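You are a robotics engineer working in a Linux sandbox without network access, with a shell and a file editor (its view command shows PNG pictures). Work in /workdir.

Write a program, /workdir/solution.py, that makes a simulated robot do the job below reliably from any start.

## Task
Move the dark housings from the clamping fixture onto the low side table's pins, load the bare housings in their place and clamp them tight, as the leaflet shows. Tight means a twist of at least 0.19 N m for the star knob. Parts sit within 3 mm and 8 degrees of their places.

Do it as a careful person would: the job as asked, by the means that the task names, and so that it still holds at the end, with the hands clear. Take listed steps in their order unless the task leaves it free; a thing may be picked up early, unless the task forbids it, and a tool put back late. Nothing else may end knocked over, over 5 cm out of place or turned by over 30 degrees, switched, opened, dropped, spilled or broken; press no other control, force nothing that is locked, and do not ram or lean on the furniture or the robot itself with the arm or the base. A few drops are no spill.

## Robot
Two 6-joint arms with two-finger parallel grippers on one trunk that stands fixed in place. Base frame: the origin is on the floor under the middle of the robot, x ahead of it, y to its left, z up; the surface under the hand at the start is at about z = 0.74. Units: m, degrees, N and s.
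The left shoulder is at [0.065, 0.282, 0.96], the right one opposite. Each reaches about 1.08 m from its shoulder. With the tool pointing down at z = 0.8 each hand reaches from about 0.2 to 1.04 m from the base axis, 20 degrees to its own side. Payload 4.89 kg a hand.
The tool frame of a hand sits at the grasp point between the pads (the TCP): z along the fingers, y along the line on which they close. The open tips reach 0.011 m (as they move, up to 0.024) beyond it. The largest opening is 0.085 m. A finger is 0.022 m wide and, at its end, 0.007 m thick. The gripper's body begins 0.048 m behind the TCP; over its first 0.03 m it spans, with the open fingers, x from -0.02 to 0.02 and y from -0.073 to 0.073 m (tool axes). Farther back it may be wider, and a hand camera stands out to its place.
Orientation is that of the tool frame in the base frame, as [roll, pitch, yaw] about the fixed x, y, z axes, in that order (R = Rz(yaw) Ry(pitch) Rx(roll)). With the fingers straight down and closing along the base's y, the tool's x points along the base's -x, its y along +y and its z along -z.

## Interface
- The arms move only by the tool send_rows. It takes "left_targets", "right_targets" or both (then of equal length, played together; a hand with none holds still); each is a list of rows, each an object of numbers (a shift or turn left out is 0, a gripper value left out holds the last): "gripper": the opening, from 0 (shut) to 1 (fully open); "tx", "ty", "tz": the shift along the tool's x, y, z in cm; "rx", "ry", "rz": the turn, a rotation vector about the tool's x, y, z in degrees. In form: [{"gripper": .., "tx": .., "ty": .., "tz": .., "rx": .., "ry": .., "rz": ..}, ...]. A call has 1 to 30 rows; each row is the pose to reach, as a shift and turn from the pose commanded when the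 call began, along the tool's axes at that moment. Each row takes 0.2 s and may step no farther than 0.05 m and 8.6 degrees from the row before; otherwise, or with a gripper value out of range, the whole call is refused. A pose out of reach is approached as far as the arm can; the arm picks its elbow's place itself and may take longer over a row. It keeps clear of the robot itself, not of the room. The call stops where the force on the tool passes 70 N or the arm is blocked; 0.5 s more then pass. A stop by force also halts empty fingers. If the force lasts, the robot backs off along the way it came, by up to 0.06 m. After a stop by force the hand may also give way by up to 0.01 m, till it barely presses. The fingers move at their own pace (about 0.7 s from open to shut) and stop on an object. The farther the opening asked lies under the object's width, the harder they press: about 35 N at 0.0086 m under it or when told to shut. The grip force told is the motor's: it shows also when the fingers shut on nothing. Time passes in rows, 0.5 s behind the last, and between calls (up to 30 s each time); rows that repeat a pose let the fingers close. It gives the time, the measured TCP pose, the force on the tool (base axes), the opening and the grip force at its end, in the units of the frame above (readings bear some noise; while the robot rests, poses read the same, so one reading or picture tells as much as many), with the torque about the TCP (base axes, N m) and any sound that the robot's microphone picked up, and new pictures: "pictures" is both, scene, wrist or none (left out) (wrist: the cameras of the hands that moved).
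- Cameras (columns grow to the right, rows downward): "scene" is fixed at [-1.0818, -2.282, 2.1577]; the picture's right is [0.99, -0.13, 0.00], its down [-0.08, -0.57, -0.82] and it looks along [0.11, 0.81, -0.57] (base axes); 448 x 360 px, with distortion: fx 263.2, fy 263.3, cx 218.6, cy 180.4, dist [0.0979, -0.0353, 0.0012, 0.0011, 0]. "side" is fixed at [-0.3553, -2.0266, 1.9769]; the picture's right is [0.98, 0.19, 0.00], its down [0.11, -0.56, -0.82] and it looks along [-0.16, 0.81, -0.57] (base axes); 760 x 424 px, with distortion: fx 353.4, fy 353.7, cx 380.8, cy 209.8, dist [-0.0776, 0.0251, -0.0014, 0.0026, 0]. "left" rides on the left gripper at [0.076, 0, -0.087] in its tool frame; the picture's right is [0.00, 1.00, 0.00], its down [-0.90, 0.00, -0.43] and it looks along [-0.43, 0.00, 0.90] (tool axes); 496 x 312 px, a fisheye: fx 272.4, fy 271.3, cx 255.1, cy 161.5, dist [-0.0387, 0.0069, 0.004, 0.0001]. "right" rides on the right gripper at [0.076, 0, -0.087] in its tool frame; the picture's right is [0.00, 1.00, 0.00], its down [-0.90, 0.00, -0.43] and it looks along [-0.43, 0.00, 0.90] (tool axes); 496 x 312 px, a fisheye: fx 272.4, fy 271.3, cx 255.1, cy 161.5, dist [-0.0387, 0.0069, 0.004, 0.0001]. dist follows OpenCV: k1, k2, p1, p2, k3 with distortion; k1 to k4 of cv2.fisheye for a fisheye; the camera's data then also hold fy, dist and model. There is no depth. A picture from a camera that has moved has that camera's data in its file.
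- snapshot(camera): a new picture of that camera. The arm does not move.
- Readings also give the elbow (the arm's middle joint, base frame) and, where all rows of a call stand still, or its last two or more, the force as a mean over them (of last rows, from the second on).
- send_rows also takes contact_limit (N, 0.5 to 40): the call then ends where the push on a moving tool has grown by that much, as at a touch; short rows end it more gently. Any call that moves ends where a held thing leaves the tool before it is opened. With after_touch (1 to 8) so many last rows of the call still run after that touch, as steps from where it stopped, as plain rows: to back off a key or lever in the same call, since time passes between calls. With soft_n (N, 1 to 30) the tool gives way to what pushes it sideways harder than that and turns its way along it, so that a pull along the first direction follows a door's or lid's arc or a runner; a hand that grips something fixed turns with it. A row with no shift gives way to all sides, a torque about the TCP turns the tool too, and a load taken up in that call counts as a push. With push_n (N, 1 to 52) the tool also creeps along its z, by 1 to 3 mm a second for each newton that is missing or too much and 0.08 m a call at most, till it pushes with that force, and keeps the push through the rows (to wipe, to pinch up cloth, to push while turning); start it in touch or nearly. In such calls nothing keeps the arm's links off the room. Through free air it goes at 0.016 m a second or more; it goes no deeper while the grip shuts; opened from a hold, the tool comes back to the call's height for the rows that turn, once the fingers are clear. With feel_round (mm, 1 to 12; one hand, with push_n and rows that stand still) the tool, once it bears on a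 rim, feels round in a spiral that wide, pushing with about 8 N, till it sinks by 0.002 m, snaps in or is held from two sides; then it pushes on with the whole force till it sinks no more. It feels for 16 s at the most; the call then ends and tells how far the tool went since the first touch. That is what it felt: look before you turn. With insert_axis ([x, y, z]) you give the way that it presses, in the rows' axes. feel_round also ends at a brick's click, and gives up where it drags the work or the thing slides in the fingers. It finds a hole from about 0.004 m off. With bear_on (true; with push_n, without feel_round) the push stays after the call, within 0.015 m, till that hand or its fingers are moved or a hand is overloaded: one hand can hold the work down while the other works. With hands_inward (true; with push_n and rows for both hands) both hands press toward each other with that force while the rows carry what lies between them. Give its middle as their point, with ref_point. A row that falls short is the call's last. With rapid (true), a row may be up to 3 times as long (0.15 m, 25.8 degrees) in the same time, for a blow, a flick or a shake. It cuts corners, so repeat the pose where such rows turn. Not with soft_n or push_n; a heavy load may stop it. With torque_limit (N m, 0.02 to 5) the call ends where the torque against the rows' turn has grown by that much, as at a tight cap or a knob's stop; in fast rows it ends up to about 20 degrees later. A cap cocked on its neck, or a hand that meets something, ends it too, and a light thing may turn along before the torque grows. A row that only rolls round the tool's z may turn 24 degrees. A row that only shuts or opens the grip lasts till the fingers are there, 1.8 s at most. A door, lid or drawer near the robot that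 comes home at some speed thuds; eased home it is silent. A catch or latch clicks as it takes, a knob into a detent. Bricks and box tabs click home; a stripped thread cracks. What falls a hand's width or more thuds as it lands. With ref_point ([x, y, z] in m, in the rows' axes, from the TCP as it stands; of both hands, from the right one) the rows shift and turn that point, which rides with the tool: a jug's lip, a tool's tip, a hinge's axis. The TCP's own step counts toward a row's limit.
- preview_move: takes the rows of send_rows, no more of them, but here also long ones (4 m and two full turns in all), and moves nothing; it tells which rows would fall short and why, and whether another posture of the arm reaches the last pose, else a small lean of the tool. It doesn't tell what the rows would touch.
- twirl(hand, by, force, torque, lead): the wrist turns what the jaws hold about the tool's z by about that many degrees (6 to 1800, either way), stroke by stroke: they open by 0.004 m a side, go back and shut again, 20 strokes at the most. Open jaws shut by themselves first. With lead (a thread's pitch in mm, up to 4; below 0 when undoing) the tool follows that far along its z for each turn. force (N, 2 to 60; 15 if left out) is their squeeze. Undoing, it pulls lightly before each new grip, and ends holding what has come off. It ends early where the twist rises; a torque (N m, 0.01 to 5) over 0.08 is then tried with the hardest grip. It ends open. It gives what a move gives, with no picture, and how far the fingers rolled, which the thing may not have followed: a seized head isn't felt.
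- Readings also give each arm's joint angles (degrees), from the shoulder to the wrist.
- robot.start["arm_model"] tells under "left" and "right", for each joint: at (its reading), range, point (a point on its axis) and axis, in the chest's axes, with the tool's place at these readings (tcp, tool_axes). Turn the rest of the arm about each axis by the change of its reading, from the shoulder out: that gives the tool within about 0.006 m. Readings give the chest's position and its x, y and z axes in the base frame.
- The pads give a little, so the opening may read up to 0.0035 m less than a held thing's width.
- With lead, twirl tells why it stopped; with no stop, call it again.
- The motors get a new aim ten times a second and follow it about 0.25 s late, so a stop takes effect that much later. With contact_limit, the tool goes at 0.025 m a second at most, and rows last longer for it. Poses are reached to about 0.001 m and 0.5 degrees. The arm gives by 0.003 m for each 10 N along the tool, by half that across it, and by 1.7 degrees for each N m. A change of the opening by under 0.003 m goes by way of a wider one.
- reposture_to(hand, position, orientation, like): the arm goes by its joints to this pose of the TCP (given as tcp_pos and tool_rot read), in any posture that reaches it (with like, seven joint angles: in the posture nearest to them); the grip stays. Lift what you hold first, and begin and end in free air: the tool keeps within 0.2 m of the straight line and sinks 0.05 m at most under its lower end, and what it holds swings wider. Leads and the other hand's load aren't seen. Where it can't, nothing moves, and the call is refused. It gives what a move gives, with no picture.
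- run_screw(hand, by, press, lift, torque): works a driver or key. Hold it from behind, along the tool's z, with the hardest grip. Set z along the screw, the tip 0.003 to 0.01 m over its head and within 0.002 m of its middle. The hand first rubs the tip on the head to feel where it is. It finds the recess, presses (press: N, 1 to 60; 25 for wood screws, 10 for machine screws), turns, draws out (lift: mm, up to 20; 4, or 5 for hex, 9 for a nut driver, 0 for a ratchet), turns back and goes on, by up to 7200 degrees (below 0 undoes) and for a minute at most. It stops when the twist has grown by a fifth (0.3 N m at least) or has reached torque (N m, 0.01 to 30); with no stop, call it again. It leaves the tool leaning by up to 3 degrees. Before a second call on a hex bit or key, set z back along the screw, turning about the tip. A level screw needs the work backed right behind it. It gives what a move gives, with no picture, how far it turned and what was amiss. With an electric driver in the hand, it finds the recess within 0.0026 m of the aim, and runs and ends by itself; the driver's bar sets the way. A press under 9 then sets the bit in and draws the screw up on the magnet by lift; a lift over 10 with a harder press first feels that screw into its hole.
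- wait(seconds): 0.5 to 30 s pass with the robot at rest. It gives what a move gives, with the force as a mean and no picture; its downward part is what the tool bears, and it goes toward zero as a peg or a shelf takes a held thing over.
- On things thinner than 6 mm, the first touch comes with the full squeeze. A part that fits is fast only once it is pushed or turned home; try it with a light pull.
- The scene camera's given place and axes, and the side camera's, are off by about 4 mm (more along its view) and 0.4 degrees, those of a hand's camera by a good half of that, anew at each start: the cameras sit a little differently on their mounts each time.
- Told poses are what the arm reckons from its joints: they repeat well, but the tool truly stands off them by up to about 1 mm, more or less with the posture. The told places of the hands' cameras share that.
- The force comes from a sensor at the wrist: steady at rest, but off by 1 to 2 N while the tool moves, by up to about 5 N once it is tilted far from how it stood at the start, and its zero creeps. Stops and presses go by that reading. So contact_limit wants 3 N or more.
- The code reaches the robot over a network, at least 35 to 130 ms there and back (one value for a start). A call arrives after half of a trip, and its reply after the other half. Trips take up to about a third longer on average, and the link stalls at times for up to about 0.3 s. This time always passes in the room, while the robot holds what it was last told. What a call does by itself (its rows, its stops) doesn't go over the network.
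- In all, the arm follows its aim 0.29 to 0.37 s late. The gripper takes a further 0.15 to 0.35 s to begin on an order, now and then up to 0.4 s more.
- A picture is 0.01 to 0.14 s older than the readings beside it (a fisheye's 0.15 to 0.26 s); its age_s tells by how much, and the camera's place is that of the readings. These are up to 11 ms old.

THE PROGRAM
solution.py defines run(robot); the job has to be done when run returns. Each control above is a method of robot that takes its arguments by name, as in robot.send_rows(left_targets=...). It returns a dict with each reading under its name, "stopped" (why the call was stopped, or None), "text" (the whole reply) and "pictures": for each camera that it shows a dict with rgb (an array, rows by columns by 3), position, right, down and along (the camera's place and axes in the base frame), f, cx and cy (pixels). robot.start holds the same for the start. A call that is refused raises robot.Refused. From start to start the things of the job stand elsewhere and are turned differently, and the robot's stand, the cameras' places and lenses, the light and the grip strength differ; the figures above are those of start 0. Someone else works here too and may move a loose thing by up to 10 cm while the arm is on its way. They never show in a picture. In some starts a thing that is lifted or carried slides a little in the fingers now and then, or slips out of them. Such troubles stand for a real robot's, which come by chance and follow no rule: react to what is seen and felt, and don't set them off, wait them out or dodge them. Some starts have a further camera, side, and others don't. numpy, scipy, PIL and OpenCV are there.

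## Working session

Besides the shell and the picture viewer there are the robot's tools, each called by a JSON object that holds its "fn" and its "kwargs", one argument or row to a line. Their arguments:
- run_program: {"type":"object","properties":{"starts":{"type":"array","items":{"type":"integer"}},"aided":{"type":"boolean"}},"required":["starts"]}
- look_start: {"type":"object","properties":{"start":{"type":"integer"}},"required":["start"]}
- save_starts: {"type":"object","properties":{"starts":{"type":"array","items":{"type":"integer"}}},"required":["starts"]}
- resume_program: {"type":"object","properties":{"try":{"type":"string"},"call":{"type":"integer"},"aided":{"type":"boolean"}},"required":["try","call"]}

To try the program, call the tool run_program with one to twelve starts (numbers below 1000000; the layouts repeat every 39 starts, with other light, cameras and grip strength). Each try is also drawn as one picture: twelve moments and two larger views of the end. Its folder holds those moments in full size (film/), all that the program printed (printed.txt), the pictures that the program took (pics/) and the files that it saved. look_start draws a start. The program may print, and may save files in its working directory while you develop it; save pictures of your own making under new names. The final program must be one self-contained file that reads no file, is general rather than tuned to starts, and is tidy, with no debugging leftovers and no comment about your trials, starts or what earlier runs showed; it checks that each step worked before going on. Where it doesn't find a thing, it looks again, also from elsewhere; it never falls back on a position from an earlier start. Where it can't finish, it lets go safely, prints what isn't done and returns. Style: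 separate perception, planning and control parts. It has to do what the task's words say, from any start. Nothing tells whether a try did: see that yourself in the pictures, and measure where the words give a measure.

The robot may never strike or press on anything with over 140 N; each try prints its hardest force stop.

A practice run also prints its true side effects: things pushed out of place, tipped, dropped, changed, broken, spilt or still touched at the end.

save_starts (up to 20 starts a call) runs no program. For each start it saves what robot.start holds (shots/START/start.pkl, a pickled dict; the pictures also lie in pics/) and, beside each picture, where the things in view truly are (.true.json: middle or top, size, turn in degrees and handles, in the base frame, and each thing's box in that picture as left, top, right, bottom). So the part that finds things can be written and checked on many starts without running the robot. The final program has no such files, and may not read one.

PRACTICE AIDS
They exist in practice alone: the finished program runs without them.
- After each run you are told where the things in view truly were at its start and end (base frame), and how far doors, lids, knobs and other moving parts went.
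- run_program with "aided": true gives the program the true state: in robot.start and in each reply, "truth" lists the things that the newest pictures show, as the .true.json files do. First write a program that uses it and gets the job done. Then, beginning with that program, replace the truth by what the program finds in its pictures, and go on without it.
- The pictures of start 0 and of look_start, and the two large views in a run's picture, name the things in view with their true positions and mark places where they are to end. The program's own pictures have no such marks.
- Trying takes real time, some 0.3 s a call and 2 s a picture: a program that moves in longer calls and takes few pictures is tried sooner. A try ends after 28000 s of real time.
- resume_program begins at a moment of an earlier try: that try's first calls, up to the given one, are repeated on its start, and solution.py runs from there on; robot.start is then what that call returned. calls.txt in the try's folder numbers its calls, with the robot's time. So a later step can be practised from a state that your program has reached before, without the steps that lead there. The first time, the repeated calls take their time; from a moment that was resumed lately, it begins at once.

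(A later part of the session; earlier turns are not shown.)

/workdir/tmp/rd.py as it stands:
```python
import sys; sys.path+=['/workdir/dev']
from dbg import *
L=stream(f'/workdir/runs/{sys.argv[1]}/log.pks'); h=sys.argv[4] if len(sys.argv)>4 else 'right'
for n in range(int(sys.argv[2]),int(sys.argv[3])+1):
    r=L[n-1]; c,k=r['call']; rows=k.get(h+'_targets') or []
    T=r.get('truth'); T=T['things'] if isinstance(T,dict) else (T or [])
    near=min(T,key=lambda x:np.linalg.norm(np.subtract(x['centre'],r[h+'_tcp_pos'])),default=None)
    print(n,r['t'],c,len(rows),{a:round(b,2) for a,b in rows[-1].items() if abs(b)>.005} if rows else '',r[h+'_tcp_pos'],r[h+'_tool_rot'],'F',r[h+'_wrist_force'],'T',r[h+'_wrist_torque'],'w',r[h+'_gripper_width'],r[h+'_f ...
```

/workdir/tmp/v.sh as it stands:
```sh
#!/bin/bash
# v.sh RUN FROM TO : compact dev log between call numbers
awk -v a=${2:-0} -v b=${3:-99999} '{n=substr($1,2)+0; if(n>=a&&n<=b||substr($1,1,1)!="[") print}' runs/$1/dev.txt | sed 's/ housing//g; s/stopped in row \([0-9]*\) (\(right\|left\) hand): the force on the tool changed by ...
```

```bash
cd /workdir; python3 tmp/rd.py 021_start4043 291 322 | cut -c1-420; bash tmp/v.sh 021_start4043 304 360
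```

```text
291 622.2 send_rows 6 {'tx': -0.08, 'ty': 0.03, 'tz': 1.92, 'rx': 0.26, 'ry': 0.23, 'rz': -0.3} [0.6748, -0.2994, 0.9146] [-179.8, 0.2, -89.7] F [-0.6, -0.4, -1.3] T [0.04, -0.1, 0.0] w 0.05 23.3 ([0.675, -0.299, 0.901], -180.0, 0) {} 
292 623.1 send_rows 1 {} [0.6748, -0.2994, 0.9147] [-179.8, 0.2, -89.7] F [-0.5, -0.5, -1.6] T [0.07, -0.09, -0.01] w 0.05 22.7 ([0.675, -0.299, 0.901], -180.0, 0) {} 
293 624.4 send_rows 1 {'tx': 0.04, 'ty': -0.02, 'tz': 0.02, 'rx': -0.09, 'ry': 0.04, 'rz': 0.24} [0.676, -0.2997, 0.914] [-179.8, 0.2, -89.7] F [-0.4, -0.7, -0.9] T [0.09, -0.06, 0.0] w 0.05 23.4 ([0.676, -0.299, 0.9], -180.0, 0) {} 
294 627.2 send_rows 12 {'tx': 0.01, 'ty': 0.06, 'tz': 2.28, 'rx': -0.05, 'ry': 0.02, 'rz': 0.12} [0.6748, -0.2995, 0.8965] [-179.9, 0.2, -90.2] F [-2.6, -0.7, 1.3] T [0.06, -0.04, 0.0] w 0.0077 23.5 ([0.675, -0.3, 0.86], -180.0, 0) {} stopped in row 11 (r
295 628.2 wait 0  [0.6748, -0.2995, 0.8965] [-180.0, 0.2, -90.2] F [-3.8, -1.0, 1.1] T [0.15, -0.07, 0.01] w 0.0077 23.5 ([0.675, -0.3, 0.86], -180.0, 0) {} 
296 631.3 wait 0  [0.6748, -0.2995, 0.8965] [-180.0, 0.2, -90.2] F [-4.7, -1.5, 1.5] T [0.24, 0.05, -0.02] w 0.0077 24.2 ([0.675, -0.3, 0.86], -180.0, 0) {} 
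297 632.2 send_rows 1 {'tz': -0.28} [0.6748, -0.2995, 0.8965] [-180.0, 0.2, -90.2] F [-3.7, -0.2, -7.0] T [0.13, -0.17, 0.02] w 0.0077 23.6 ([0.675, -0.3, 0.86], -180.0, 0) {} 
298 633.5 send_rows 15 {'tx': -0.03, 'ty': 10.0, 'tz': -17.35, 'rx': 0.16, 'ry': 0.16, 'rz': 89.8} [0.6743, -0.2995, 0.9] [-178.5, 0.4, -97.0] F [5.2, -1.2, -7.1] T [0.15, 0.04, -0.02] w 0.0077 23.9 ([0.675, -0.3, 0.86], -180.0, 0) {} stopped in row 4 (ri
299 634.9 send_rows 10 {'tx': 6.03, 'ty': -8.37, 'tz': -16.83, 'rx': -1.58, 'ry': -0.31, 'rz': -52.0} [0.698, -0.3151, 0.9369] [-179.4, 0.3, -85.2] F [0.1, -0.6, 0.9] T [0.09, -0.01, 0.0] w 0.0 19.6 ([0.675, -0.3, 0.86], -180.0, 0) {} stopped in row 5 (ri
300 638.2 send_rows 13 {'tx': -2.53, 'ty': -2.64, 'tz': -4.24, 'rx': -0.12, 'ry': 0.21, 'rz': 76.6} [0.7202, -0.2875, 0.9802] [-180.0, 0.3, -161.7] F [0.3, -0.8, -0.1] T [0.11, 0.04, -0.01] w 0.0 19.3 ([0.675, -0.3, 0.86], -180.0, 0) {} 
301 641.5 send_rows 13 {'tx': -2.59, 'ty': 2.17, 'tz': -4.41, 'ry': 0.12, 'rz': 76.7} [0.7386, -0.259, 1.0244] [179.8, -0.1, 121.3] F [-1.0, -0.5, -0.2] T [0.07, -0.16, 0.0] w 0.0 19.2 ([0.675, -0.3, 0.86], -180.0, 0) {} 
302 644.7 send_rows 13 {'tx': 2.23, 'ty': 2.18, 'tz': -4.55, 'rx': 0.1, 'ry': -0.22, 'rz': 76.3} [0.7447, -0.2289, 1.0702] [179.7, -0.2, 45.3] F [-1.7, -0.3, 0.1] T [0.04, -0.24, 0.0] w 0.0 19.7 ([0.675, -0.3, 0.86], -180.0, 0) {} 
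303 646.5 send_rows 1 {'gripper': 1.0} [0.7447, -0.2288, 1.0703] [179.7, -0.2, 45.3] F [-1.3, -0.7, 0.2] T [0.1, -0.21, -0.01] w 0.0851 0.1 ([0.675, -0.3, 0.86], -180.0, 0) {} 
304 647.3 send_rows 1 {} [0.7447, -0.2289, 1.0703] [179.7, -0.2, 45.3] F [-1.2, -0.2, 0.2] T [0.03, -0.19, 0.0] w 0.0851 0.0 ([0.675, -0.3, 0.86], -180.0, 0) {} 
305 649.4 send_rows 1 {'gripper': 0.85} [0.7447, -0.2288, 1.0703] [179.7, -0.2, 45.3] F [-1.2, -0.1, -0.2] T [0.02, -0.18, 0.0] w 0.0724 0.1 ([0.675, -0.3, 0.86], -180.0, 0) {} 
306 652.7 send_rows 13 {'tx': -2.81, 'ty': 0.52, 'tz': 2.5, 'rx': 0.2, 'ry': 0.65, 'rz': -75.07} [0.7294, -0.2518, 1.045] [179.5, -0.4, 120.4] F [-0.4, 0.3, 0.6] T [-0.05, -0.06, -0.01] w 0.0724 0.1 ([0.675, -0.3, 0.86], -180.0, 0) {} 
307 655.9 send_rows 13 {'tx': -0.95, 'ty': -2.98, 'tz': 2.51, 'rx': -0.57, 'ry': 0.29, 'rz': -75.05} [0.7079, -0.2751, 1.0199] [178.6, 0.2, -164.6] F [-0.8, -0.1, 0.6] T [0.0, -0.11, 0.0] w 0.0724 0.0 ([0.675, -0.3, 0.86], -180.0, 0) {} 
308 659.1 send_rows 13 {'tx': 2.83, 'ty': -1.39, 'tz': 2.56, 'rx': 0.02, 'ry': -0.59, 'rz': -75.13} [0.6842, -0.2956, 0.9935] [-179.5, 1.5, -89.4] F [-0.3, -0.2, 0.5] T [0.02, -0.06, 0.0] w 0.0724 0.0 ([0.675, -0.3, 0.86], -180.0, 0) {} 
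309 660.0 send_rows 1 {} [0.6845, -0.2954, 0.9932] [-179.6, 1.5, -89.5] F [-0.9, -0.3, 0.5] T [0.04, -0.14, -0.01] w 0.0724 0.0 ([0.675, -0.3, 0.86], -180.0, 0) {} 
310 663.1 wait 0  [0.6845, -0.2954, 0.9932] [-179.6, 1.5, -89.5] F [-0.6, -1.1, 0.5] T [0.14, -0.11, 0.0] w 0.0724 0.0 ([0.675, -0.3, 0.86], -180.0, 0) {} 
311 666.8 send_rows 15 {'tx': -0.64, 'ty': 9.93, 'tz': -7.74, 'rx': 0.87, 'ry': 1.49, 'rz': 90.49} [0.5846, -0.2921, 1.07] [179.8, 0.1, 179.9] F [-0.4, -0.7, -0.4] T [0.1, -0.07, -0.01] w 0.0724 0.1 ([0.675, -0.3, 0.86], -180.0, 0) {} 
312 668.0 send_rows 1 {'gripper': 1.0} [0.5843, -0.292, 1.0703] [179.8, 0.1, 179.9] F [-0.2, -0.6, 0.2] T [0.09, -0.05, 0.0] w 0.0851 0.1 ([0.675, -0.3, 0.86], -180.0, 0) {} 
313 668.9 send_rows 1 {} [0.5843, -0.292, 1.0703] [179.8, 0.1, 179.9] F [0.0, -1.0, 0.0] T [0.15, -0.02, -0.01] w 0.0851 0.1 ([0.675, -0.3, 0.86], -180.0, 0) {} 
314 672.0 send_rows 12 {'tx': -8.94, 'ty': -3.12, 'tz': -0.73, 'rx': 0.06, 'ry': 0.1, 'rz': -67.55} [0.6743, -0.3235, 1.0771] [179.7, 0.1, -112.8] F [-0.6, -0.2, -0.1] T [0.01, -0.11, -0.01] w 0.0851 0.1 ([0.675, -0.3, 0.86], -180.0, 0) {} 
315 675.0 send_rows 12 {'tx': 0.47, 'ty': -8.99, 'tz': 0.66, 'rx': 0.2, 'ry': 0.27, 'rz': -67.8} [0.7556, -0.362, 1.0703] [179.9, 0.0, -44.6] F [-1.4, -0.8, 0.3] T [0.1, -0.22, 0.0] w 0.0851 0.1 ([0.675, -0.3, 0.86], -180.0, 0) {} 
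316 675.8 send_rows 1 {} [0.7555, -0.3619, 1.0705] [179.9, 0.0, -44.6] F [-1.2, -0.8, 0.7] T [0.11, -0.19, -0.01] w 0.0851 0.0 ([0.675, -0.3, 0.86], -180.0, 0) {} 
317 679.5 send_rows 15 {'tx': -3.03, 'ty': -3.52, 'tz': -0.01, 'rx': 0.03, 'ry': -0.02, 'rz': 90.13} [0.758, -0.316, 1.0708] [179.9, 0.0, -134.9] F [-0.1, -1.4, 0.7] T [0.2, -0.04, -0.01] w 0.0851 0.1 ([0.675, -0.3, 0.86], -180.0, 0) {} 
318 683.2 send_rows 15 {'tx': -3.41, 'ty': 3.3, 'tz': 0.05, 'rx': 0.11, 'ry': -0.06, 'rz': 89.97} [0.7592, -0.2684, 1.0703] [-179.8, 0.3, 135.2] F [-0.6, -0.8, 0.2] T [0.11, -0.12, 0.0] w 0.0851 0.0 ([0.675, -0.3, 0.86], -180.0, 0) {} 
319 686.8 send_rows 15 {'tx': 3.6, 'ty': 3.08, 'rx': 0.08, 'ry': 0.39, 'rz': 90.2} [0.7552, -0.2209, 1.0701] [179.9, 0.0, 45.2] F [-1.2, -1.2, 0.4] T [0.16, -0.19, 0.01] w 0.0851 0.1 ([0.675, -0.3, 0.86], -180.0, 0) {} 
320 687.6 send_rows 1 {} [0.7553, -0.221, 1.0702] [179.9, -0.1, 45.3] F [-1.3, -1.1, 0.9] T [0.16, -0.21, -0.01] w 0.0851 0.1 ([0.675, -0.3, 0.86], -180.0, 0) {} 
321 690.8 send_rows 1 {'gripper': 0.67} [0.7553, -0.221, 1.0702] [179.9, -0.1, 44.8] F [-1.2, -0.9, 0.8] T [0.13, -0.18, 0.0] w 0.057 0.0 ([0.675, -0.3, 0.86], -180.0, 0) {} 
322 693.7 send_rows 11 {'tx': -13.14, 'ty': 27.95, 'tz': 17.57, 'rx': 0.05, 'ry': -0.14, 'rz': 46.51} [0.8603, -0.5118, 0.8935] [-179.7, 0.2, -1.7] F [0.2, -0.2, 0.8] T [0.01, 0.02, 0.0] w 0.057 0.0 ([0.743, -0.524, 0.851], -90.0, 0) {} 
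[304 647s] LOOKED [ 0.67 -0.3 ] missing []
[304 647s] PICK right spider (0.6846 -0.2919 0.8804) yaw 0.5 lean 1.8 yaw90.0 tilt0.0 at[-0. -0. 23.5] sp22
[309 660s] !! _confirm the spider isn't where it was expected
[309 660s] confirm spider (0.6752 -0.3047 0.8779) yaw 0.2 lean 3.1 fit 0.32 ERR [ 0.2 -4.7 17.9] dyaw 0.2 lean 3.1/0
[309 660s] RECOVER
[320 688s] LOOKED [ 0.68 -0.29] missing []
[320 688s] PICK right star knob (0.8595 -0.5119 0.7500) yaw 28.3 lean 0.0 yaw150.0 tilt0.0 at[ 0. -0. 30.] sp22
[324 696s] confirm star knob (0.8597 -0.5127 0.7500) yaw 28.7 lean 0.0 fit 0.55 ERR [ 0.7 -0.7 0. ] dyaw 0.7 lean 0.0/0
[326 699s] confirm star knob (0.8596 -0.5129 0.7500) yaw 28.4 lean 0.0 fit 0.45 ERR [ 0.6 -0.9 0. ] dyaw 0.4 lean 0.0/0
[332 711s] grip yaw150.1 tilt1.9 at[ 0.2 1. 28.7] sp22 w 34.3 edge 0.55 ERR [ 0.6 -0.8 1.5] dyaw -0.2 lean 1.8/1
[335 720s] SEAT [ 0.6752 -0.2997 0.878 ] station [ 0.6752 -0.2997]
[336 721s] grip yaw150.1 tilt0.7 at[ 3.3 -0. 30.3] sp22 w 34.3 edge 0.56 ERR [ 1.5 0.8 -0.2] dyaw -0.1 lean 1.7/2
[338 725s] grip yaw150.1 tilt0.1 at[ 3. -0.1 30. ] sp22 w 34.3 edge 0.62 ERR [1.9 0.6 0.2] dyaw -0.1 lean 0.8/1
[340 729s] stop r10 [0.6737, -0.2996, 0.908] F [-0.3, -0.4, 0.9] T [0.08, -0.13, 0.01]
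[340 729s] seated; station [ 0.6762 -0.2995]
[343 734s] confirm star knob (0.6765 -0.2997 0.8875) yaw -168.5 lean 0.7 fit 0.54 ERR [ 1.5 0.3 -0.5] dyaw 1.5 lean 0.7/0
[346 739s] confirm star knob (0.6767 -0.3000 0.8874) yaw -170.9 lean 1.8 fit 0.37 ERR [ 1.7 -0. -0.6] dyaw -0.9 lean 1.8/0
[348 743s] confirm star knob (0.6767 -0.3001 0.8874) yaw -170.0 lean 1.5 fit 0.45 ERR [ 1.7 -0.1 -0.6] dyaw 0.0 lean 1.5/0
[353 918s] stop the twist at the wrist rose to the torque asked for [0.6753, -0.2992, 0.9003] F [0.0, -0.8, 0.5] T [0.12, 0.0, -0.01]
[355 921s] stop stopped in row 3 (right hand): the torque grew by the amount asked; th [0.6753, -0.2992, 0.9003] F [-0.3, -1.0, 1.1] T [0.19, -0.02, 0.04]
[357 924s] TIGHT None star knob (0.6769 -0.3000 0.8799) yaw -112.9 lean 2.1 ERR [ 1.9 0. -0.1] dyaw -2.9 lean 2.1/0
[358 928s] END
```

```bash
cd /workdir; bash tmp/v.sh 021_start4046 288 312; echo; python3 tmp/rd.py 021_start4046 295 302 | cut -c1-330; echo; bash tmp/v.sh 021_start4048 308 332;  python3 tmp/rd.py 021_start4048 315 322 | cut -c1-330
```

```text
[289 613s] confirm star knob (0.6520 -0.6459 0.7500) yaw 22.3 lean 0.0 fit 0.71 ERR [-0. 1.1 0. ] dyaw 0.3 lean 0.0/0
[291 617s] confirm star knob (0.6518 -0.6461 0.7500) yaw 22.0 lean 0.0 fit 0.58 ERR [-0.2 0.9 0. ] dyaw -0.0 lean 0.0/0
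[297 630s] grip yaw89.8 tilt15.0 at[-0.3 -4.8 28.2] sp22 w 34.3 edge 0.59 ERR [-0.5 1.9 0.2] dyaw 0.3 lean 0.2/1
[300 638s] stop stopped in row 11 (right hand): the held thing left the tool; the comm [0.5805, -0.7072, 0.8992] F [1.1, 0.5, -0.3] T [-0.03, 0.17, -0.02]
[300 638s] !! _move the right hand didn't get through: stopped in row 11 (right hand): the held thing left the tool; the commanded pose is now the measured one
[300 638s] RECOVER
[312 667s] LOOKED [ 0.58 -0.71] missing []
[312 667s] PICK right star knob (0.4287 -0.7169 0.7500) yaw 41.3 lean 0.0 yaw30.0 tilt0.0 at[-0. -0. 26.] sp22

295 626.1 send_rows 11 {'tx': -1.08, 'ty': -0.1, 'tz': -4.08, 'rx': -0.35, 'ry': 0.3, 'rz': -0.18} [0.654, -0.6495, 0.8105] [179.9, 14.9, -67.9] F [0.7, -0.4, -0.4] T [0.08, 0.1, 0.01] w 0.0343 23.8 ([0.653, -0.647, 0.792], 172.0, 1) {} 
296 629.0 send_rows 11 {'tx': -1.04, 'ty': 0.08, 'tz': -4.11, 'rx': 0.13, 'ry': -0.1, 'rz': 0.11} [0.653, -0.6506, 0.8525] [179.9, 14.9, -67.9] F [0.0, -0.3, -0.4] T [0.07, 0.01, -0.01] w 0.0343 23.7 ([0.652, -0.648, 0.834], 172.0, 1) {} 
297 629.8 send_rows 1 {} [0.6531, -0.6506, 0.8524] [179.9, 14.9, -67.9] F [0.2, -0.6, 0.0] T [0.08, 0.05, 0.01] w 0.0343 23.8 ([0.652, -0.648, 0.834], 172.0, 1) {} 
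298 631.5 send_rows 3 {'tx': -1.31, 'ty': 0.01, 'tz': -4.92} [0.6529, -0.6504, 0.9033] [179.9, 14.9, -67.9] F [0.3, -0.2, 0.0] T [0.06, 0.07, -0.01] w 0.0343 23.7 ([0.652, -0.648, 0.885], 172.0, 1) {} 
299 635.1 send_rows 15 {'tx': 2.22, 'ty': 5.32, 'tz': 0.13, 'rx': 12.64, 'ry': 10.69, 'rz': 85.36} [0.6118, -0.6904, 0.8966] [-179.9, 1.8, -154.0] F [0.1, 0.4, -0.9] T [-0.02, 0.05, 0.0] w 0.0343 23.8 ([0.611, -0.691, 0.878], 87.0, 14) {} 
300 637.7 send_rows 15 {'tx': 5.94, 'ty': 0.09, 'tz': -0.85, 'rx': 12.59, 'ry': -10.51, 'rz': 85.39} [0.5805, -0.7072, 0.8992] [-175.2, 7.8, 154.6] F [1.1, 0.5, -0.3] T [-0.03, 0.17, -0.02] w 0.0 18.9 ([0.647, -0.543, 0.851], -90.0, 0) {'heard': 'thud'} stopped in row 11 (r
301 638.8 wait 0  [0.5808, -0.707, 0.8994] [-175.2, 7.8, 154.7] F [0.5, 0.9, -0.3] T [-0.13, 0.1, -0.03] w 0.0 19.1 ([0.647, -0.543, 0.851], -90.0, 0) {} 
302 641.9 wait 0  [0.5808, -0.707, 0.8994] [-175.2, 7.8, 154.7] F [0.5, 0.7, -0.2] T [-0.08, 0.09, -0.03] w 0.0 19.5 ([0.647, -0.543, 0.851], -90.0, 0) {} 

[310 702s] confirm star knob (0.7273 -0.7828 0.7500) yaw -3.6 lean 0.0 fit 0.72 ERR [-1.7 0.2 0. ] dyaw 0.4 lean 0.0/0
[312 706s] confirm star knob (0.7274 -0.7829 0.7500) yaw -3.7 lean 0.0 fit 0.59 ERR [-1.6 0.1 0. ] dyaw 0.3 lean 0.0/0
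[318 719s] grip yaw-150.0 tilt0.5 at[-0.5 -0.2 30.5] sp22 w 34.4 edge 0.65 ERR [-1.4 -1.1 0.1] dyaw 0.1 lean 0.5/0
[320 724s] stop stopped in row 11 (right hand): the held thing left the tool; the comm [0.8102, -0.6596, 0.9207] F [-0.3, 0.8, 0.2] T [-0.11, -0.03, 0.02]
[320 724s] !! _move the right hand didn't get through: stopped in row 11 (right hand): the held thing left the tool; the commanded pose is now the measured one
[320 724s] RECOVER
[331 750s] LOOKED [ 0.81 -0.66] missing []
[331 750s] PICK right star knob (0.7932 -0.7389 0.7500) yaw 18.8 lean 0.0 yaw-150.0 tilt0.0 at[ 0. 0. 30.] sp22
315 712.0 send_rows 1 {} [0.7266, -0.7835, 0.7702] [180.0, 0.0, 26.1] F [-0.2, 0.4, 0.5] T [-0.04, -0.03, 0.03] w 0.0344 35.6 ([0.729, -0.783, 0.75], -94.0, 0) {} 
316 715.0 send_rows 11 {'tx': 0.1, 'ty': -0.02, 'tz': -4.23, 'rz': -0.18} [0.7278, -0.7831, 0.8126] [180.0, 0.0, 26.6] F [0.0, 0.1, -0.6] T [-0.01, -0.01, 0.0] w 0.0344 36.4 ([0.729, -0.782, 0.792], -93.0, 0) {} 
317 718.0 send_rows 11 {'tx': -0.03, 'ty': -0.04, 'tz': -4.24, 'rz': 0.32} [0.7273, -0.7821, 0.8548] [180.0, 0.0, 26.1] F [-0.3, 0.9, -0.4] T [-0.12, -0.04, 0.01] w 0.0344 35.2 ([0.729, -0.781, 0.834], -94.0, 0) {} 
318 719.0 send_rows 1 {} [0.7273, -0.7822, 0.8546] [180.0, 0.0, 26.1] F [-0.2, 1.0, -0.7] T [-0.13, -0.02, 0.0] w 0.0344 35.6 ([0.729, -0.781, 0.834], -94.0, 0) {} 
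319 721.0 send_rows 4 {'tx': 2.9, 'ty': 4.07, 'tz': -5.09} [0.7711, -0.8055, 0.9061] [180.0, 0.0, 26.1] F [-0.2, 0.5, 0.1] T [-0.07, -0.01, 0.0] w 0.0344 35.5 ([0.773, -0.805, 0.886], -94.0, 0) {} 
320 723.7 send_rows 13 {'tx': 13.82, 'ty': -17.45, 'tz': -2.38, 'rx': 0.09, 'ry': -0.14, 'rz': -74.64} [0.8102, -0.6596, 0.9207] [-180.0, 0.6, 76.4] F [-0.3, 0.8, 0.2] T [-0.11, -0.03, 0.02] w 0.0 29.2 ([0.743, -0.543, 0.851], -90.0, 0) {'heard': 'thud'} stopped in row 11 (r
321 724.8 wait 0  [0.8099, -0.6604, 0.9211] [180.0, 0.7, 76.3] F [0.0, 0.5, -0.2] T [-0.05, 0.02, 0.01] w 0.0 28.9 ([0.743, -0.543, 0.851], -90.0, 0) {} 
322 728.0 wait 0  [0.8099, -0.6604, 0.9211] [180.0, 0.7, 76.3] F [-0.1, 0.5, -0.3] T [-0.06, -0.01, 0.02] w 0.0 28.8 ([0.743, -0.543, 0.851], -90.0, 0) {} 
```

```bash
cd /workdir; bash tmp/v.sh 021_start4054 255 440 | cut -c1-220; echo; bash tmp/v.sh 021_start4047 120 140 | cut -c1-220;  python3 tmp/rd.py 021_start4047 128 133 | cut -c1-330
```

```text
[258 586s] confirm spider (0.5208 0.1706 0.7500) yaw 22.0 lean 0.0 fit 0.61 ERR [-1.2 -0.4 0. ] dyaw -0.0 lean 0.0/0
[260 590s] confirm spider (0.5208 0.1706 0.7500) yaw 22.0 lean 0.0 fit 0.54 ERR [-1.2 -0.4 0. ] dyaw -0.0 lean 0.0/0
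[265 601s] stop stopped in row 7 (right hand): the held thing left the tool; the comma [0.5206, 0.1709, 0.8253] F [0.3, -0.5, -0.3] T [0.07, 0.08, 0.02]
[267 605s] !! pick the right hand didn't get through: stopped in row 7 (right hand): the held thing left the tool; the commanded pose is now the measured one
[267 605s] RECOVER
[281 642s] LOOKED [0.52 0.17] missing []
[281 642s] PICK right spider (0.5004 0.1638 0.7500) yaw 14.0 lean 0.0 yaw90.0 tilt0.0 at[-0. -0. 23.5] sp22
[288 659s] confirm spider (0.4984 0.1624 0.7500) yaw 13.9 lean 0.0 fit 0.62 ERR [-1.6 -0.6 0. ] dyaw -0.1 lean 0.0/0
[290 663s] confirm spider (0.4983 0.1623 0.7500) yaw 13.9 lean 0.0 fit 0.60 ERR [-1.7 -0.7 0. ] dyaw -0.1 lean 0.0/0
[294 673s] stop stopped in row 11 (right hand): the held thing left the tool; the comm [0.4983, 0.1628, 0.8032] F [0.1, -0.6, -0.6] T [0.09, 0.04, -0.01]
[296 676s] !! pick the right hand didn't get through: stopped in row 11 (right hand): the held thing left the tool; the commanded pose is now the measured one
[296 676s] RECOVER
[310 714s] LOOKED [0.5 0.16] missing []
[310 714s] PICK right spider (0.4983 0.1623 0.7500) yaw 13.9 lean 0.0 yaw180.0 tilt0.0 at[ 0. -0. 23.5] sp22
[317 731s] confirm spider (0.4982 0.1638 0.7500) yaw 12.3 lean 0.0 fit 0.67 ERR [-0.8 -1.2 0. ] dyaw 0.3 lean 0.0/0
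[319 735s] confirm spider (0.4984 0.1639 0.7500) yaw 12.2 lean 0.0 fit 0.62 ERR [-0.6 -1.1 0. ] dyaw 0.2 lean 0.0/0
[325 749s] grip yaw-179.9 tilt0.1 at[ 1.2 0.4 23.2] sp22 w 49.6 edge 0.54 ERR [-1.5 -0.5 0.1] dyaw 0.1 lean 0.1/0
[329 763s] SEAT [ 0.6733 -0.2995 0.85 ] station [ 0.6733 -0.2995]
[330 764s] grip yaw-179.9 tilt0.0 at[ 0.5 -0.2 23.4] sp22 w 49.6 edge 0.53 ERR [-0.2 -1. 0.3] dyaw 0.0 lean 0.1/0
[332 768s] grip yaw-180.0 tilt0.3 at[ 0.4 -0.4 22.9] sp22 w 49.6 edge 0.55 ERR [-0.5 -0.4 1. ] dyaw 0.1 lean 0.2/0
[335 775s] stop r12 [0.6744, -0.3002, 0.8738] F [-1.0, -0.8, 2.5] T [0.24, 0.12, 0.03]
[335 775s] seated; station [ 0.6742 -0.3006]
[338 781s] confirm spider (0.6738 -0.3003 0.8609) yaw 90.1 lean 0.3 fit 0.63 ERR [-1.2 -0.3 0.9] dyaw 0.1 lean 0.3/0
[338 781s] PICK right star knob (0.8733 -0.5770 0.7500) yaw 46.4 lean 0.0 yaw90.0 tilt0.0 at[-0. -0. 26.] sp22
[344 797s] confirm star knob (0.8725 -0.5773 0.7500) yaw 44.4 lean 0.0 fit 0.62 ERR [-1.5 -0.3 0. ] dyaw 0.4 lean 0.0/0
[346 801s] !! _confirm the star knob isn't where it was expected
[346 801s] confirm star knob (0.8724 -0.5772 0.7500) yaw 44.1 lean 0.0 fit 0.00 ERR [-69.6 26.8 0. ] dyaw -1.9 lean 0.0/0
[347 803s] RECOVER
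[359 833s] LOOKED [ 0.87 -0.58] missing []
[359 833s] PICK right star knob (0.9409 -0.6043 0.7500) yaw -14.0 lean 0.0 yaw-90.0 tilt0.0 at[ 0. 0. 30.] sp22
[365 848s] confirm star knob (0.9411 -0.6049 0.7500) yaw -13.8 lean 0.0 fit 0.54 ERR [-0.9 -0.9 0. ] dyaw 0.2 lean 0.0/0
[367 852s] confirm star knob (0.9412 -0.6047 0.7500) yaw -13.8 lean 0.0 fit 0.52 ERR [-0.8 -0.7 0. ] dyaw 0.2 lean 0.0/0
[368 854s] !! pick there is no room to grip the star knob
[368 854s] RECOVER
[376 870s] LOOKED [ 0.94 -0.6 ] missing []
[376 870s] PICK right star knob (0.9412 -0.6047 0.7500) yaw -13.8 lean 0.0 yaw90.0 tilt15.0 at[-0. -4.5 27.9] sp22
[382 882s] confirm star knob (0.9407 -0.6039 0.7500) yaw -13.8 lean 0.0 fit 0.66 ERR [-1.3 0.1 0. ] dyaw 0.2 lean 0.0/0
[384 886s] confirm star knob (0.9405 -0.6040 0.7500) yaw -13.8 lean 0.0 fit 0.52 ERR [-1.5 0. 0. ] dyaw 0.2 lean 0.0/0
[390 900s] grip yaw90.2 tilt14.3 at[ 0.9 -4.7 27.1] sp22 w 34.4 edge 0.55 ERR [-1. 0.6 0.7] dyaw 0.0 lean 1.2/1
[394 910s] RELAY [ 0.47 -0.6 0.74] lean 0
[395 911s] grip yaw90.0 tilt14.1 at[-0.7 -5.3 27.7] sp22 w 34.4 edge 0.65 ERR [ 0.2 -1.1 -0.5] dyaw 0.3 lean 0.5/0
[397 917s] stop r14 [0.4686, -0.5947, 0.7675] F [0.7, -0.7, 1.7] T [0.12, 0.18, -0.02]
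[400 922s] confirm star knob (0.4703 -0.5983 0.7500) yaw -149.9 lean 0.0 fit 0.68 ERR [-0.7 -0.3 0. ] dyaw 0.1 lean 0.0/0
[400 922s] PICK right star knob (0.4703 -0.5983 0.7500) yaw -149.9 lean 0.0 yaw-150.0 tilt0.0 at[ 0. 0. 26.] sp22
[406 936s] confirm star knob (0.4694 -0.5978 0.7500) yaw -149.7 lean 0.0 fit 0.64 ERR [-1.6 0.2 0. ] dyaw 0.3 lean 0.0/0
[408 940s] confirm star knob (0.4695 -0.5979 0.7500) yaw -150.0 lean 0.0 fit 0.57 ERR [-1.5 0.1 0. ] dyaw -0.0 lean 0.0/0
[414 954s] grip yaw-149.8 tilt0.4 at[-0.3 0.9 25.9] sp22 w 34.4 edge 0.61 ERR [-1.5 0.4 0.8] dyaw -0.2 lean 0.3/0
[417 962s] SEAT [ 0.6742 -0.3006 0.878 ] station [ 0.6742 -0.3006]
[418 963s] grip yaw-150.0 tilt0.4 at[ 0.9 -0.1 25.8] sp22 w 34.4 edge 0.55 ERR [-0.7 -1.1 0.8] dyaw 0.0 lean 0.6/1
[420 968s] grip yaw-149.7 tilt0.0 at[ 0.5 0.1 25.5] sp22 w 34.4 edge 0.53 ERR [-0.8 -0. 1.1] dyaw -0.3 lean 0.1/0
[422 972s] stop r9 [0.6746, -0.2998, 0.9042] F [0.8, -0.5, 1.0] T [0.07, 0.09, -0.01]
[422 972s] seated; station [ 0.6741 -0.3001]
[425 977s] confirm star knob (0.6743 -0.3004 0.8884) yaw 80.4 lean 0.7 fit 0.36 ERR [-0.7 -0.4 0.4] dyaw 0.4 lean 0.7/0
[428 980s] confirm star knob (0.6743 -0.3002 0.8883) yaw 80.5 lean 1.1 fit 0.36 ERR [-0.7 -0.2 0.3] dyaw 0.5 lean 1.1/0
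[430 985s] confirm star knob (0.6744 -0.3003 0.8883) yaw 80.6 lean 0.9 fit 0.47 ERR [-0.6 -0.3 0.3] dyaw 0.6 lean 0.9/0
[435 1173s] stop the twist at the wrist rose to the torque asked for [0.6753, -0.2997, 0.8998] F [0.3, -1.5, -0.1] T [0.21, 0.07, -0.01]
[437 1176s] stop stopped in row 3 (right hand): the torque grew by the amount asked; th [0.6754, -0.2997, 0.8999] F [0.3, -1.7, 0.1] T [0.22, 0.07, 0.12]
[439 1181s] TIGHT None star knob (0.6745 -0.3002 0.8808) yaw 136.7 lean 1.2 ERR [-0.5 -0.2 0.8] dyaw -3.3 lean 1.2/0
[440 1184s] END

[121 291s] RELAY [ 0.41 -0.2699 0.74 ] lean 0
[122 292s] grip yaw-120.3 tilt74.9 at[-3.4 -3.9 43.2] sp22 w 52.0 edge 0.64 ERR [ 2. 0.4 -0.7] dyaw 0.1 lean 0.4/1
[124 299s] stop r14 [0.4088, -0.275, 0.7828] F [2.5, -1.4, 4.9] T [-0.38, 0.07, 0.35]
[129 307s] confirm dark (0.4096 -0.2701 0.7820) yaw 29.9 lean 0.0 fit 0.44 ERR [ 1.6 -0.1 0. ] dyaw -0.1 lean 0.0/0
[129 307s] PICK right dark (0.4096 -0.2701 0.7820) yaw 29.9 lean 0.0 yaw-0.0 tilt0.0 at[-2. 0. 53.] sp22
[131 311s] !! _move the right hand didn't get through: it fell short
[131 311s] RECOVER
128 306.2 send_rows 9 {'tz': -9.44} [0.4084, -0.3662, 0.8022] [-179.9, -74.9, 89.7] F [2.3, -0.9, 3.7] T [-0.45, 0.12, 0.34] w 0.0655 0.0 ([0.408, -0.27, 0.782], 30.0, 0) {} 
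129 307.3 send_rows 1 {} [0.4084, -0.3661, 0.8022] [-179.8, -74.9, 89.6] F [2.5, -0.9, 3.8] T [-0.47, 0.13, 0.37] w 0.0655 0.2 ([0.408, -0.27, 0.782], 30.0, 0) {} 
130 309.1 send_rows 1 {'gripper': 0.85} [0.4084, -0.3661, 0.8022] [-179.9, -74.9, 89.6] F [2.6, -0.7, 3.6] T [-0.44, 0.13, 0.38] w 0.0724 0.0 ([0.408, -0.27, 0.782], 30.0, 0) {} 
131 311.1 send_rows 7 {'tx': 13.46, 'ty': -11.86, 'tz': -5.59} [0.3134, -0.3808, 0.9178] [-179.9, -74.8, 89.6] F [2.4, -1.4, 3.7] T [-0.44, 0.12, 0.34] w 0.0724 0.0 ([0.408, -0.27, 0.782], 30.0, 0) {} 
132 314.3 wait 0  [0.3135, -0.3807, 0.9178] [-179.8, -74.9, 89.6] F [2.7, -0.8, 3.8] T [-0.47, 0.13, 0.37] w 0.0724 0.1 ([0.408, -0.27, 0.782], 30.0, 0) {} 
133 317.5 send_rows 11 {'tx': 3.68, 'ty': -0.5, 'tz': 2.83, 'rx': 35.78, 'ry': -30.7, 'rz': -31.5} [0.3083, -0.3435, 0.946] [170.3, -38.9, 142.4] F [0.9, -0.4, 2.0] T [-0.1, -0.03, 0.05] w 0.0724 0.2 ([0.408, -0.27, 0.782], 30.0, 0) {} 
```

```bash
cd /workdir; cat tmp/ed.py; cat dev/wrap.py; cat build.py; cat tmp/t9.py
```

```text
def sub(f,a,b,n=1):
    p='/workdir/src/'+f if '/' not in f else f; s=open(p).read(); assert s.count(a)>=1,(f,a); assert n==0 or s.count(a)==n,(f,a,s.count(a)); open(p,'w').write(s.replace(a,b))
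def between(f,a,b,new):
    p='/workdir/src/'+f if '/' not in f else f; s=open(p).read(); i=s.index(a); j=s.index(b,i+1) if b else len(s); open(p,'w').write(s[:i]+new+s[j:])
# ---- development wrapper ----
import pickle as _pk, time as _tm, os as _os, traceback as _tb
_run=run; _LOG=[]; _OUT=open('dev.txt','w'); _S={}
def _p(*a):
    print(f"[{len(_LOG)} {_S.get('t',0):.0f}s]",*a,file=_OUT,flush=True)
def _ps(t):
    m=t.middle; R=t.pose[:3,:3]
    return f"{t.shape.name} ({m[0]:.4f} {m[1]:.4f} {m[2]:.4f}) yaw {np.degrees(np.arctan2(R[1,0],R[0,0])):.1f} lean {lean_of(t.pose):.1f}"
def _err(t):
    T=_S.get('truth') or []; T=T['things'] if isinstance(T,dict) else T
    T=[x for x in T if t.shape.name in x['name']]
    if not T: return ''
    x=min(T,key=lambda x:np.linalg.norm(t.middle-x['centre'])); R=t.pose[:3,:3]; m=360/t.shape.symmetry
    dy=(np.degrees(np.arctan2(R[1,0],R[0,0]))-x['yaw']-(30 if t.shape is KNOB else 0)+m/2)%m-m/2
    return f"ERR {np.round((t.middle-x['centre'])*1e3,1)} dyaw {dy:.1f} lean {lean_of(t.pose):.1f}/{x['tilt']}"
def _gd(g):
    c=g.pose[:3,1]; return f"yaw{np.degrees(np.arctan2(-c[0],c[1])):.1f} tilt{180-lean_of(g.pose):.1f} at{np.round(g.pose[:3,3]*1e3,1)} sp{g.spare*1e3:.0f}"
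class _Rec:
    def __init__(s,r): s._r=r; s.start=r.start; s.Refused=r.Refused; s._keep('start',{},r.start)
    def _keep(s,n,k,r):
        _S['t']=r.get('t',_S.get('t',0))
        if r.get('truth'): _S['truth']=r['truth']
        d={a:b for a,b in r.items() if a!='text'}; d['pictures']={h:v for h,v in (r.get('pictures') or {}).items() if h in HANDS}; d['call']=(n,k)
        with open('log.pks','ab') as f: _pk.dump(d,f)
        _LOG.append(n)
    def __getattr__(s,n):
        def f(**k):
            r=getattr(s._r,n)(**k); s._keep(n,k,r)
            if r.get('stopped'):
                h='left' if ('left_targets' in k or k.get('hand')=='left') else 'right'
                _p('  stop',r['stopped'][:70],r[h+'_tcp_pos'],'F',r[h+'_wrist_force'],'T',r[h+'_wrist_torque'])
            return r
        return f
def _hook(cls,name,after=None,before=None):
    f=getattr(cls,name)
    def g(self,*a,**k):
        if before: before(self,*a,**k)
        try: r=f(self,*a,**k)
        except Trouble as e:
            if not getattr(e,'told',0): e.told=1; _p('!!',name,e)
            if after and name in('_confirm','_measure_grip'): after(self,None,*a,**k)
            raise
        if after: after(self,r,*a,**k)
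        return r
    setattr(cls,name,g)
def _dump(w):
    with open('states.pks','ab') as f: _pk.dump((len(_LOG),[(t.shape.name,t.pose) for t in w.scene.things],{h:w.arms[h].camera.mount for h in HANDS},w.scene.table,w.hold and (w.hold.hand,w.hold.thing.shape.name,w.hold.grip.pose)),f)
_hook(Worker,'pick',before=lambda w,h:(_dump(w),_p('PICK',h.hand,_ps(h.thing),_gd(h.grip))))
_hook(Worker,'_confirm',lambda w,r,t,v,tol:_p('  confirm',_ps(t),f"fit {w.scene.fit(t,v[-1:]):.2f}",_err(t)))
_hook(Worker,'_measure_grip',lambda w,r,v:w.hold and (_dump(w),_p('  grip',_gd(w.hold.grip),f"w {w.arms[w.hold.hand].width*1e3:.1f} edge {edge_fit(w.hold.thing,[v],[]):.2f}",_err(w.hold.thing))))
_hook(Worker,'_seat',lambda w,r,d:_p('  seated; station',np.round(d.station.pose[:2,3],4)),lambda w,d:_p(' SEAT',np.round(d.pose[:3,3],4),'station',np.round(d.station.pose[:2,3],4)))
_hook(Worker,'_set_down',None,lambda w,d:_p(' RELAY',np.round(d.pose[:3,3],4),f"lean {lean_of(d.pose):.0f}"))
_hook(Worker,'tighten',lambda w,r,h:_p('TIGHT',r,_ps(h.thing),_err(h.thing)))
_hook(Worker,'recover',None,lambda w:_p('RECOVER'))
_hook(Worker,'_move'); _hook(Worker,'place'); _hook(Job,'advance')
_hook(Worker,'look_around',lambda w,r,p:(_dump(w),_p('LOOKED',np.round(p,2),'missing',[m.name for m in w.scene.missing()])))
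_hook(Worker,'survey',lambda w,r:(_dump(w),_p('SURVEY missing',[m.name for m in w.scene.missing()])))
def _breakaway(w):
    h=w.planner.best_grip(w.scene.all(KNOB)[0]); a=w.arms[h.hand]; w._reach(h); w._grip(h); z=a.reading[h.hand+'_wrist_torque'][2]
    for k in range(12):
        a._send(np.array([[0,0,0,0,0,-np.radians(.4)]]*2)); _p('BREAK',round(a.reading[h.hand+'_wrist_torque'][2]-z,2),a.reading[h.hand+'_tool_rot'][2],_err(h.thing))
    w._back_out(h)
_hook(Worker,'_back_out',None,lambda w,h:0)
_so=Arm.set_opening
def _set(a,o):
    was=a.opening; _so(a,o)
    if 0<was<.058 and a.opening>was+.005 and a.reading[a.hand+'_wrist_force'][2]<-1.8: _p('  HANG?',a.reading[a.hand+'_wrist_force'],round(180-lean_of(a.pose)))
Arm.set_opening=_set
_N=int(_os.getcwd().split('start')[-1]) if 'start' in _os.getcwd() else 0
PATIENCE=7
if 2000<=_N<3000:
    _R=np.random.default_rng(_N); _plan={'n':0,'housing':int(_R.integers(0,8)),'spider':1,'star knob':int(_R.random()<.6)}
    _mv=Worker._move
    def _move(w,hand,goal):
        h=w.hold
        if h and h.hand==hand:
            if h.thing.shape in HOUSINGS: go=_plan['n']==_plan['housing']; _plan['n']+=1
            else: go=_plan[h.thing.shape.name]; _plan[h.thing.shape.name]=0
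            a=w.arms[hand]; legs=go and w.planner.route(hand,a.pose,goal,h.points)
            if legs:
                k=int(len(legs[1])*_R.random()**.6); a.follow(legs[0][1:]); a.follow(legs[1][:k+1])
                a.set_opening(a.width+8*MM); a.set_opening(0.); a.wait(1)
                T=_S['truth']; T=T['things'] if isinstance(T,dict) else T
                _p('DROPPED',h.thing.shape.name,'from',a.pose[:3,3].round(3))
                raise Trouble('dropped')
        _mv(w,hand,goal)
    Worker._move=_move
if 3000<=_N<3100:
    def _run(robot):
        job=Job(robot); w=job.worker; P=w.planner; w.survey(); R=np.random.default_rng(_N)
        for rep in range(2):
            k=w.scene.all(KNOB)[0]; done=False
            for b,h in P.holds(k):
                if h.grip.width<.038 or P.cramp(h,h.tool,h.grip.spare)>1: continue
                spots=P.spots(k); spots=[spots[i] for i in R.permutation(len(spots))]
                D=[Drop(shift(*d.pose[:2,3])@shift(z=.001)@rest) for d in spots[:12] for roll in range(0,360,60) for rest in lying(KNOB,18,roll,R.uniform(0,360,3))]
                D=[d for d in D if tool_lean(d.pose@h.grip.pose)<47]
                d=P.best_drop(h,D)
                if d: done=True; break
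            if not done: _p('cannot lay'); return
            w.pick(h); w.travel(h.hand,shift(z=.06)@d.pose@h.grip.pose); w._set_down(d); w._let_go(); w.scene.things.remove(k); w.focus=d.pose[:2,3]; _p('LAID',d.pose[:3,3])
            for _ in range(3):
                try:
                    w.recover(); k=w.scene.all(KNOB)[0]; _p('FOUND',_ps(k),_err(k)); h=P.best_hold([k],[])
                    if h is None: _p('NO HOLD'); return
                    w.pick(h); w.place([])
                    if lean_of(k.pose)<5: break
                except (Trouble,IndexError) as e: _p('trouble',e)
def run(robot):
    t=_tm.process_time()
    try: _run(_Rec(robot))
    except Exception: _p(_tb.format_exc()); raise
    finally: print(f'cpu {_tm.process_time()-t:.0f}s'); _p('END')
import glob,sys
text="\n\n".join(open(f).read().rstrip()+"\n" for f in sorted(glob.glob('/workdir/src/*.py')))
open('/workdir/dev/sol.py','w').write(text)
if 'final' in sys.argv: open('/workdir/solution.py','w').write(text)
elif 'dev' in sys.argv: open('/workdir/solution.py','w').write(text+"\n\n"+open('/workdir/dev/wrap.py').read())
print(len(text.splitlines()),'lines')
import sys; sys.path+=['/workdir/dev','/workdir/tmp']
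from top import *
start=pickle.load(open('/workdir/shots/0/start.pkl','rb'))
def seats_for(S,shape):
    st=S.all(SIDE_TABLE if shape is DARK_HOUSING else FIXTURE)[0]
    if shape in HOUSINGS: P=[st.pose@s for s in st.shape.seats]
    elif shape is SPIDER: P=[st.pose@shift(z=.110)@turn('z',a) for a in (0,90,180,270)]
    else: P=[st.pose@shift(z=.138)@turn('z',a) for a in range(0,360,30)]
    return st,P
def gd(g):
    R=g.pose[:3,:3]; c=R[:,1]; return f"yaw{np.degrees(np.arctan2(-c[0],c[1])):.0f} tilt{180-lean_of(g.pose):.0f} z{g.pose[2,3]*1e3:.0f} sp{g.spare*1e3:.0f}"
def sim(S,name,verbose=False):
    [ground(t) for t in S.things]
    P=Planner(S,start); t0=time.time(); n=0; cur={h:PARKED[h] for h in HANDS}; notes=[]
    for shape in PARTS:
        st,seats=seats_for(S,shape); todo=S.all(shape)
        for it in range(14):
            if not todo: break
            t=time.time(); D=[Drop(p,0,st) for p in seats]
            k=P.best_hold(todo,D)
            if k is None: notes.append(f'STUCK {shape.name} {[ps(x) for x in todo]}'); break
            d=P.best_drop(k,D+P.spots(k.thing)); w=P.way_out(k); k.cost=k.grip.cost+P.cramp(k,k.tool,k.grip.spare)+d.cost
            tool=k.thing.pose@k.grip.pose; h=k.hand
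            for o in HANDS:
                if o!=h and cur[o] is not PARKED[o]:
                    if P.route(o,cur[o],PARKED[o],gripper_points(.07)) is None: notes.append('NOROUTE park')
                    cur[o]=PARKED[o]
            r1=P.route(h,cur[h],tool@APPROACH[-1],k.grip.points(k.grip.spare))
            before=ps(k.thing); S.things.remove(k.thing)
            load=k.points
            r2=P.route(h,w[-1],shift(z=.05)@d.pose@k.grip.pose,load)
            S.things.append(k.thing); k.thing.pose=d.pose; cur[h]=d.pose@k.grip.pose@APPROACH[-1]
            msg=f"{before} {h} {gd(k.grip)} lean{tool_lean(tool):.0f}->{tool_lean(d.pose@k.grip.pose):.0f} cost {k.cost:.1f} {'seat' if d.station else 'RELAY '+ps(k.thing)[13:]} aside {np.linalg.norm(w[2,:2,3]-w[0,:2,3])*1e3:.0f} {'NOROUTE1' if r1 is None else ''}{'NOROUTE2' if r2 is None else ''} {time.time()-t:.1f}s"
            if verbose or k.cost>4 or 'NOR' in msg: notes.append(msg)
            if d.station:
                todo.remove(k.thing); seats=[p for p in seats if p is not d.pose]
            n+=1
    print(name,n,'moves',f'{time.time()-t0:.0f}s'); [print('   ',x) for x in notes]
if __name__=='__main__':
    for s in [a for a in sys.argv[1:] if a[0]!='-']: sim(scene_of(s),s,'-v' in sys.argv)
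```

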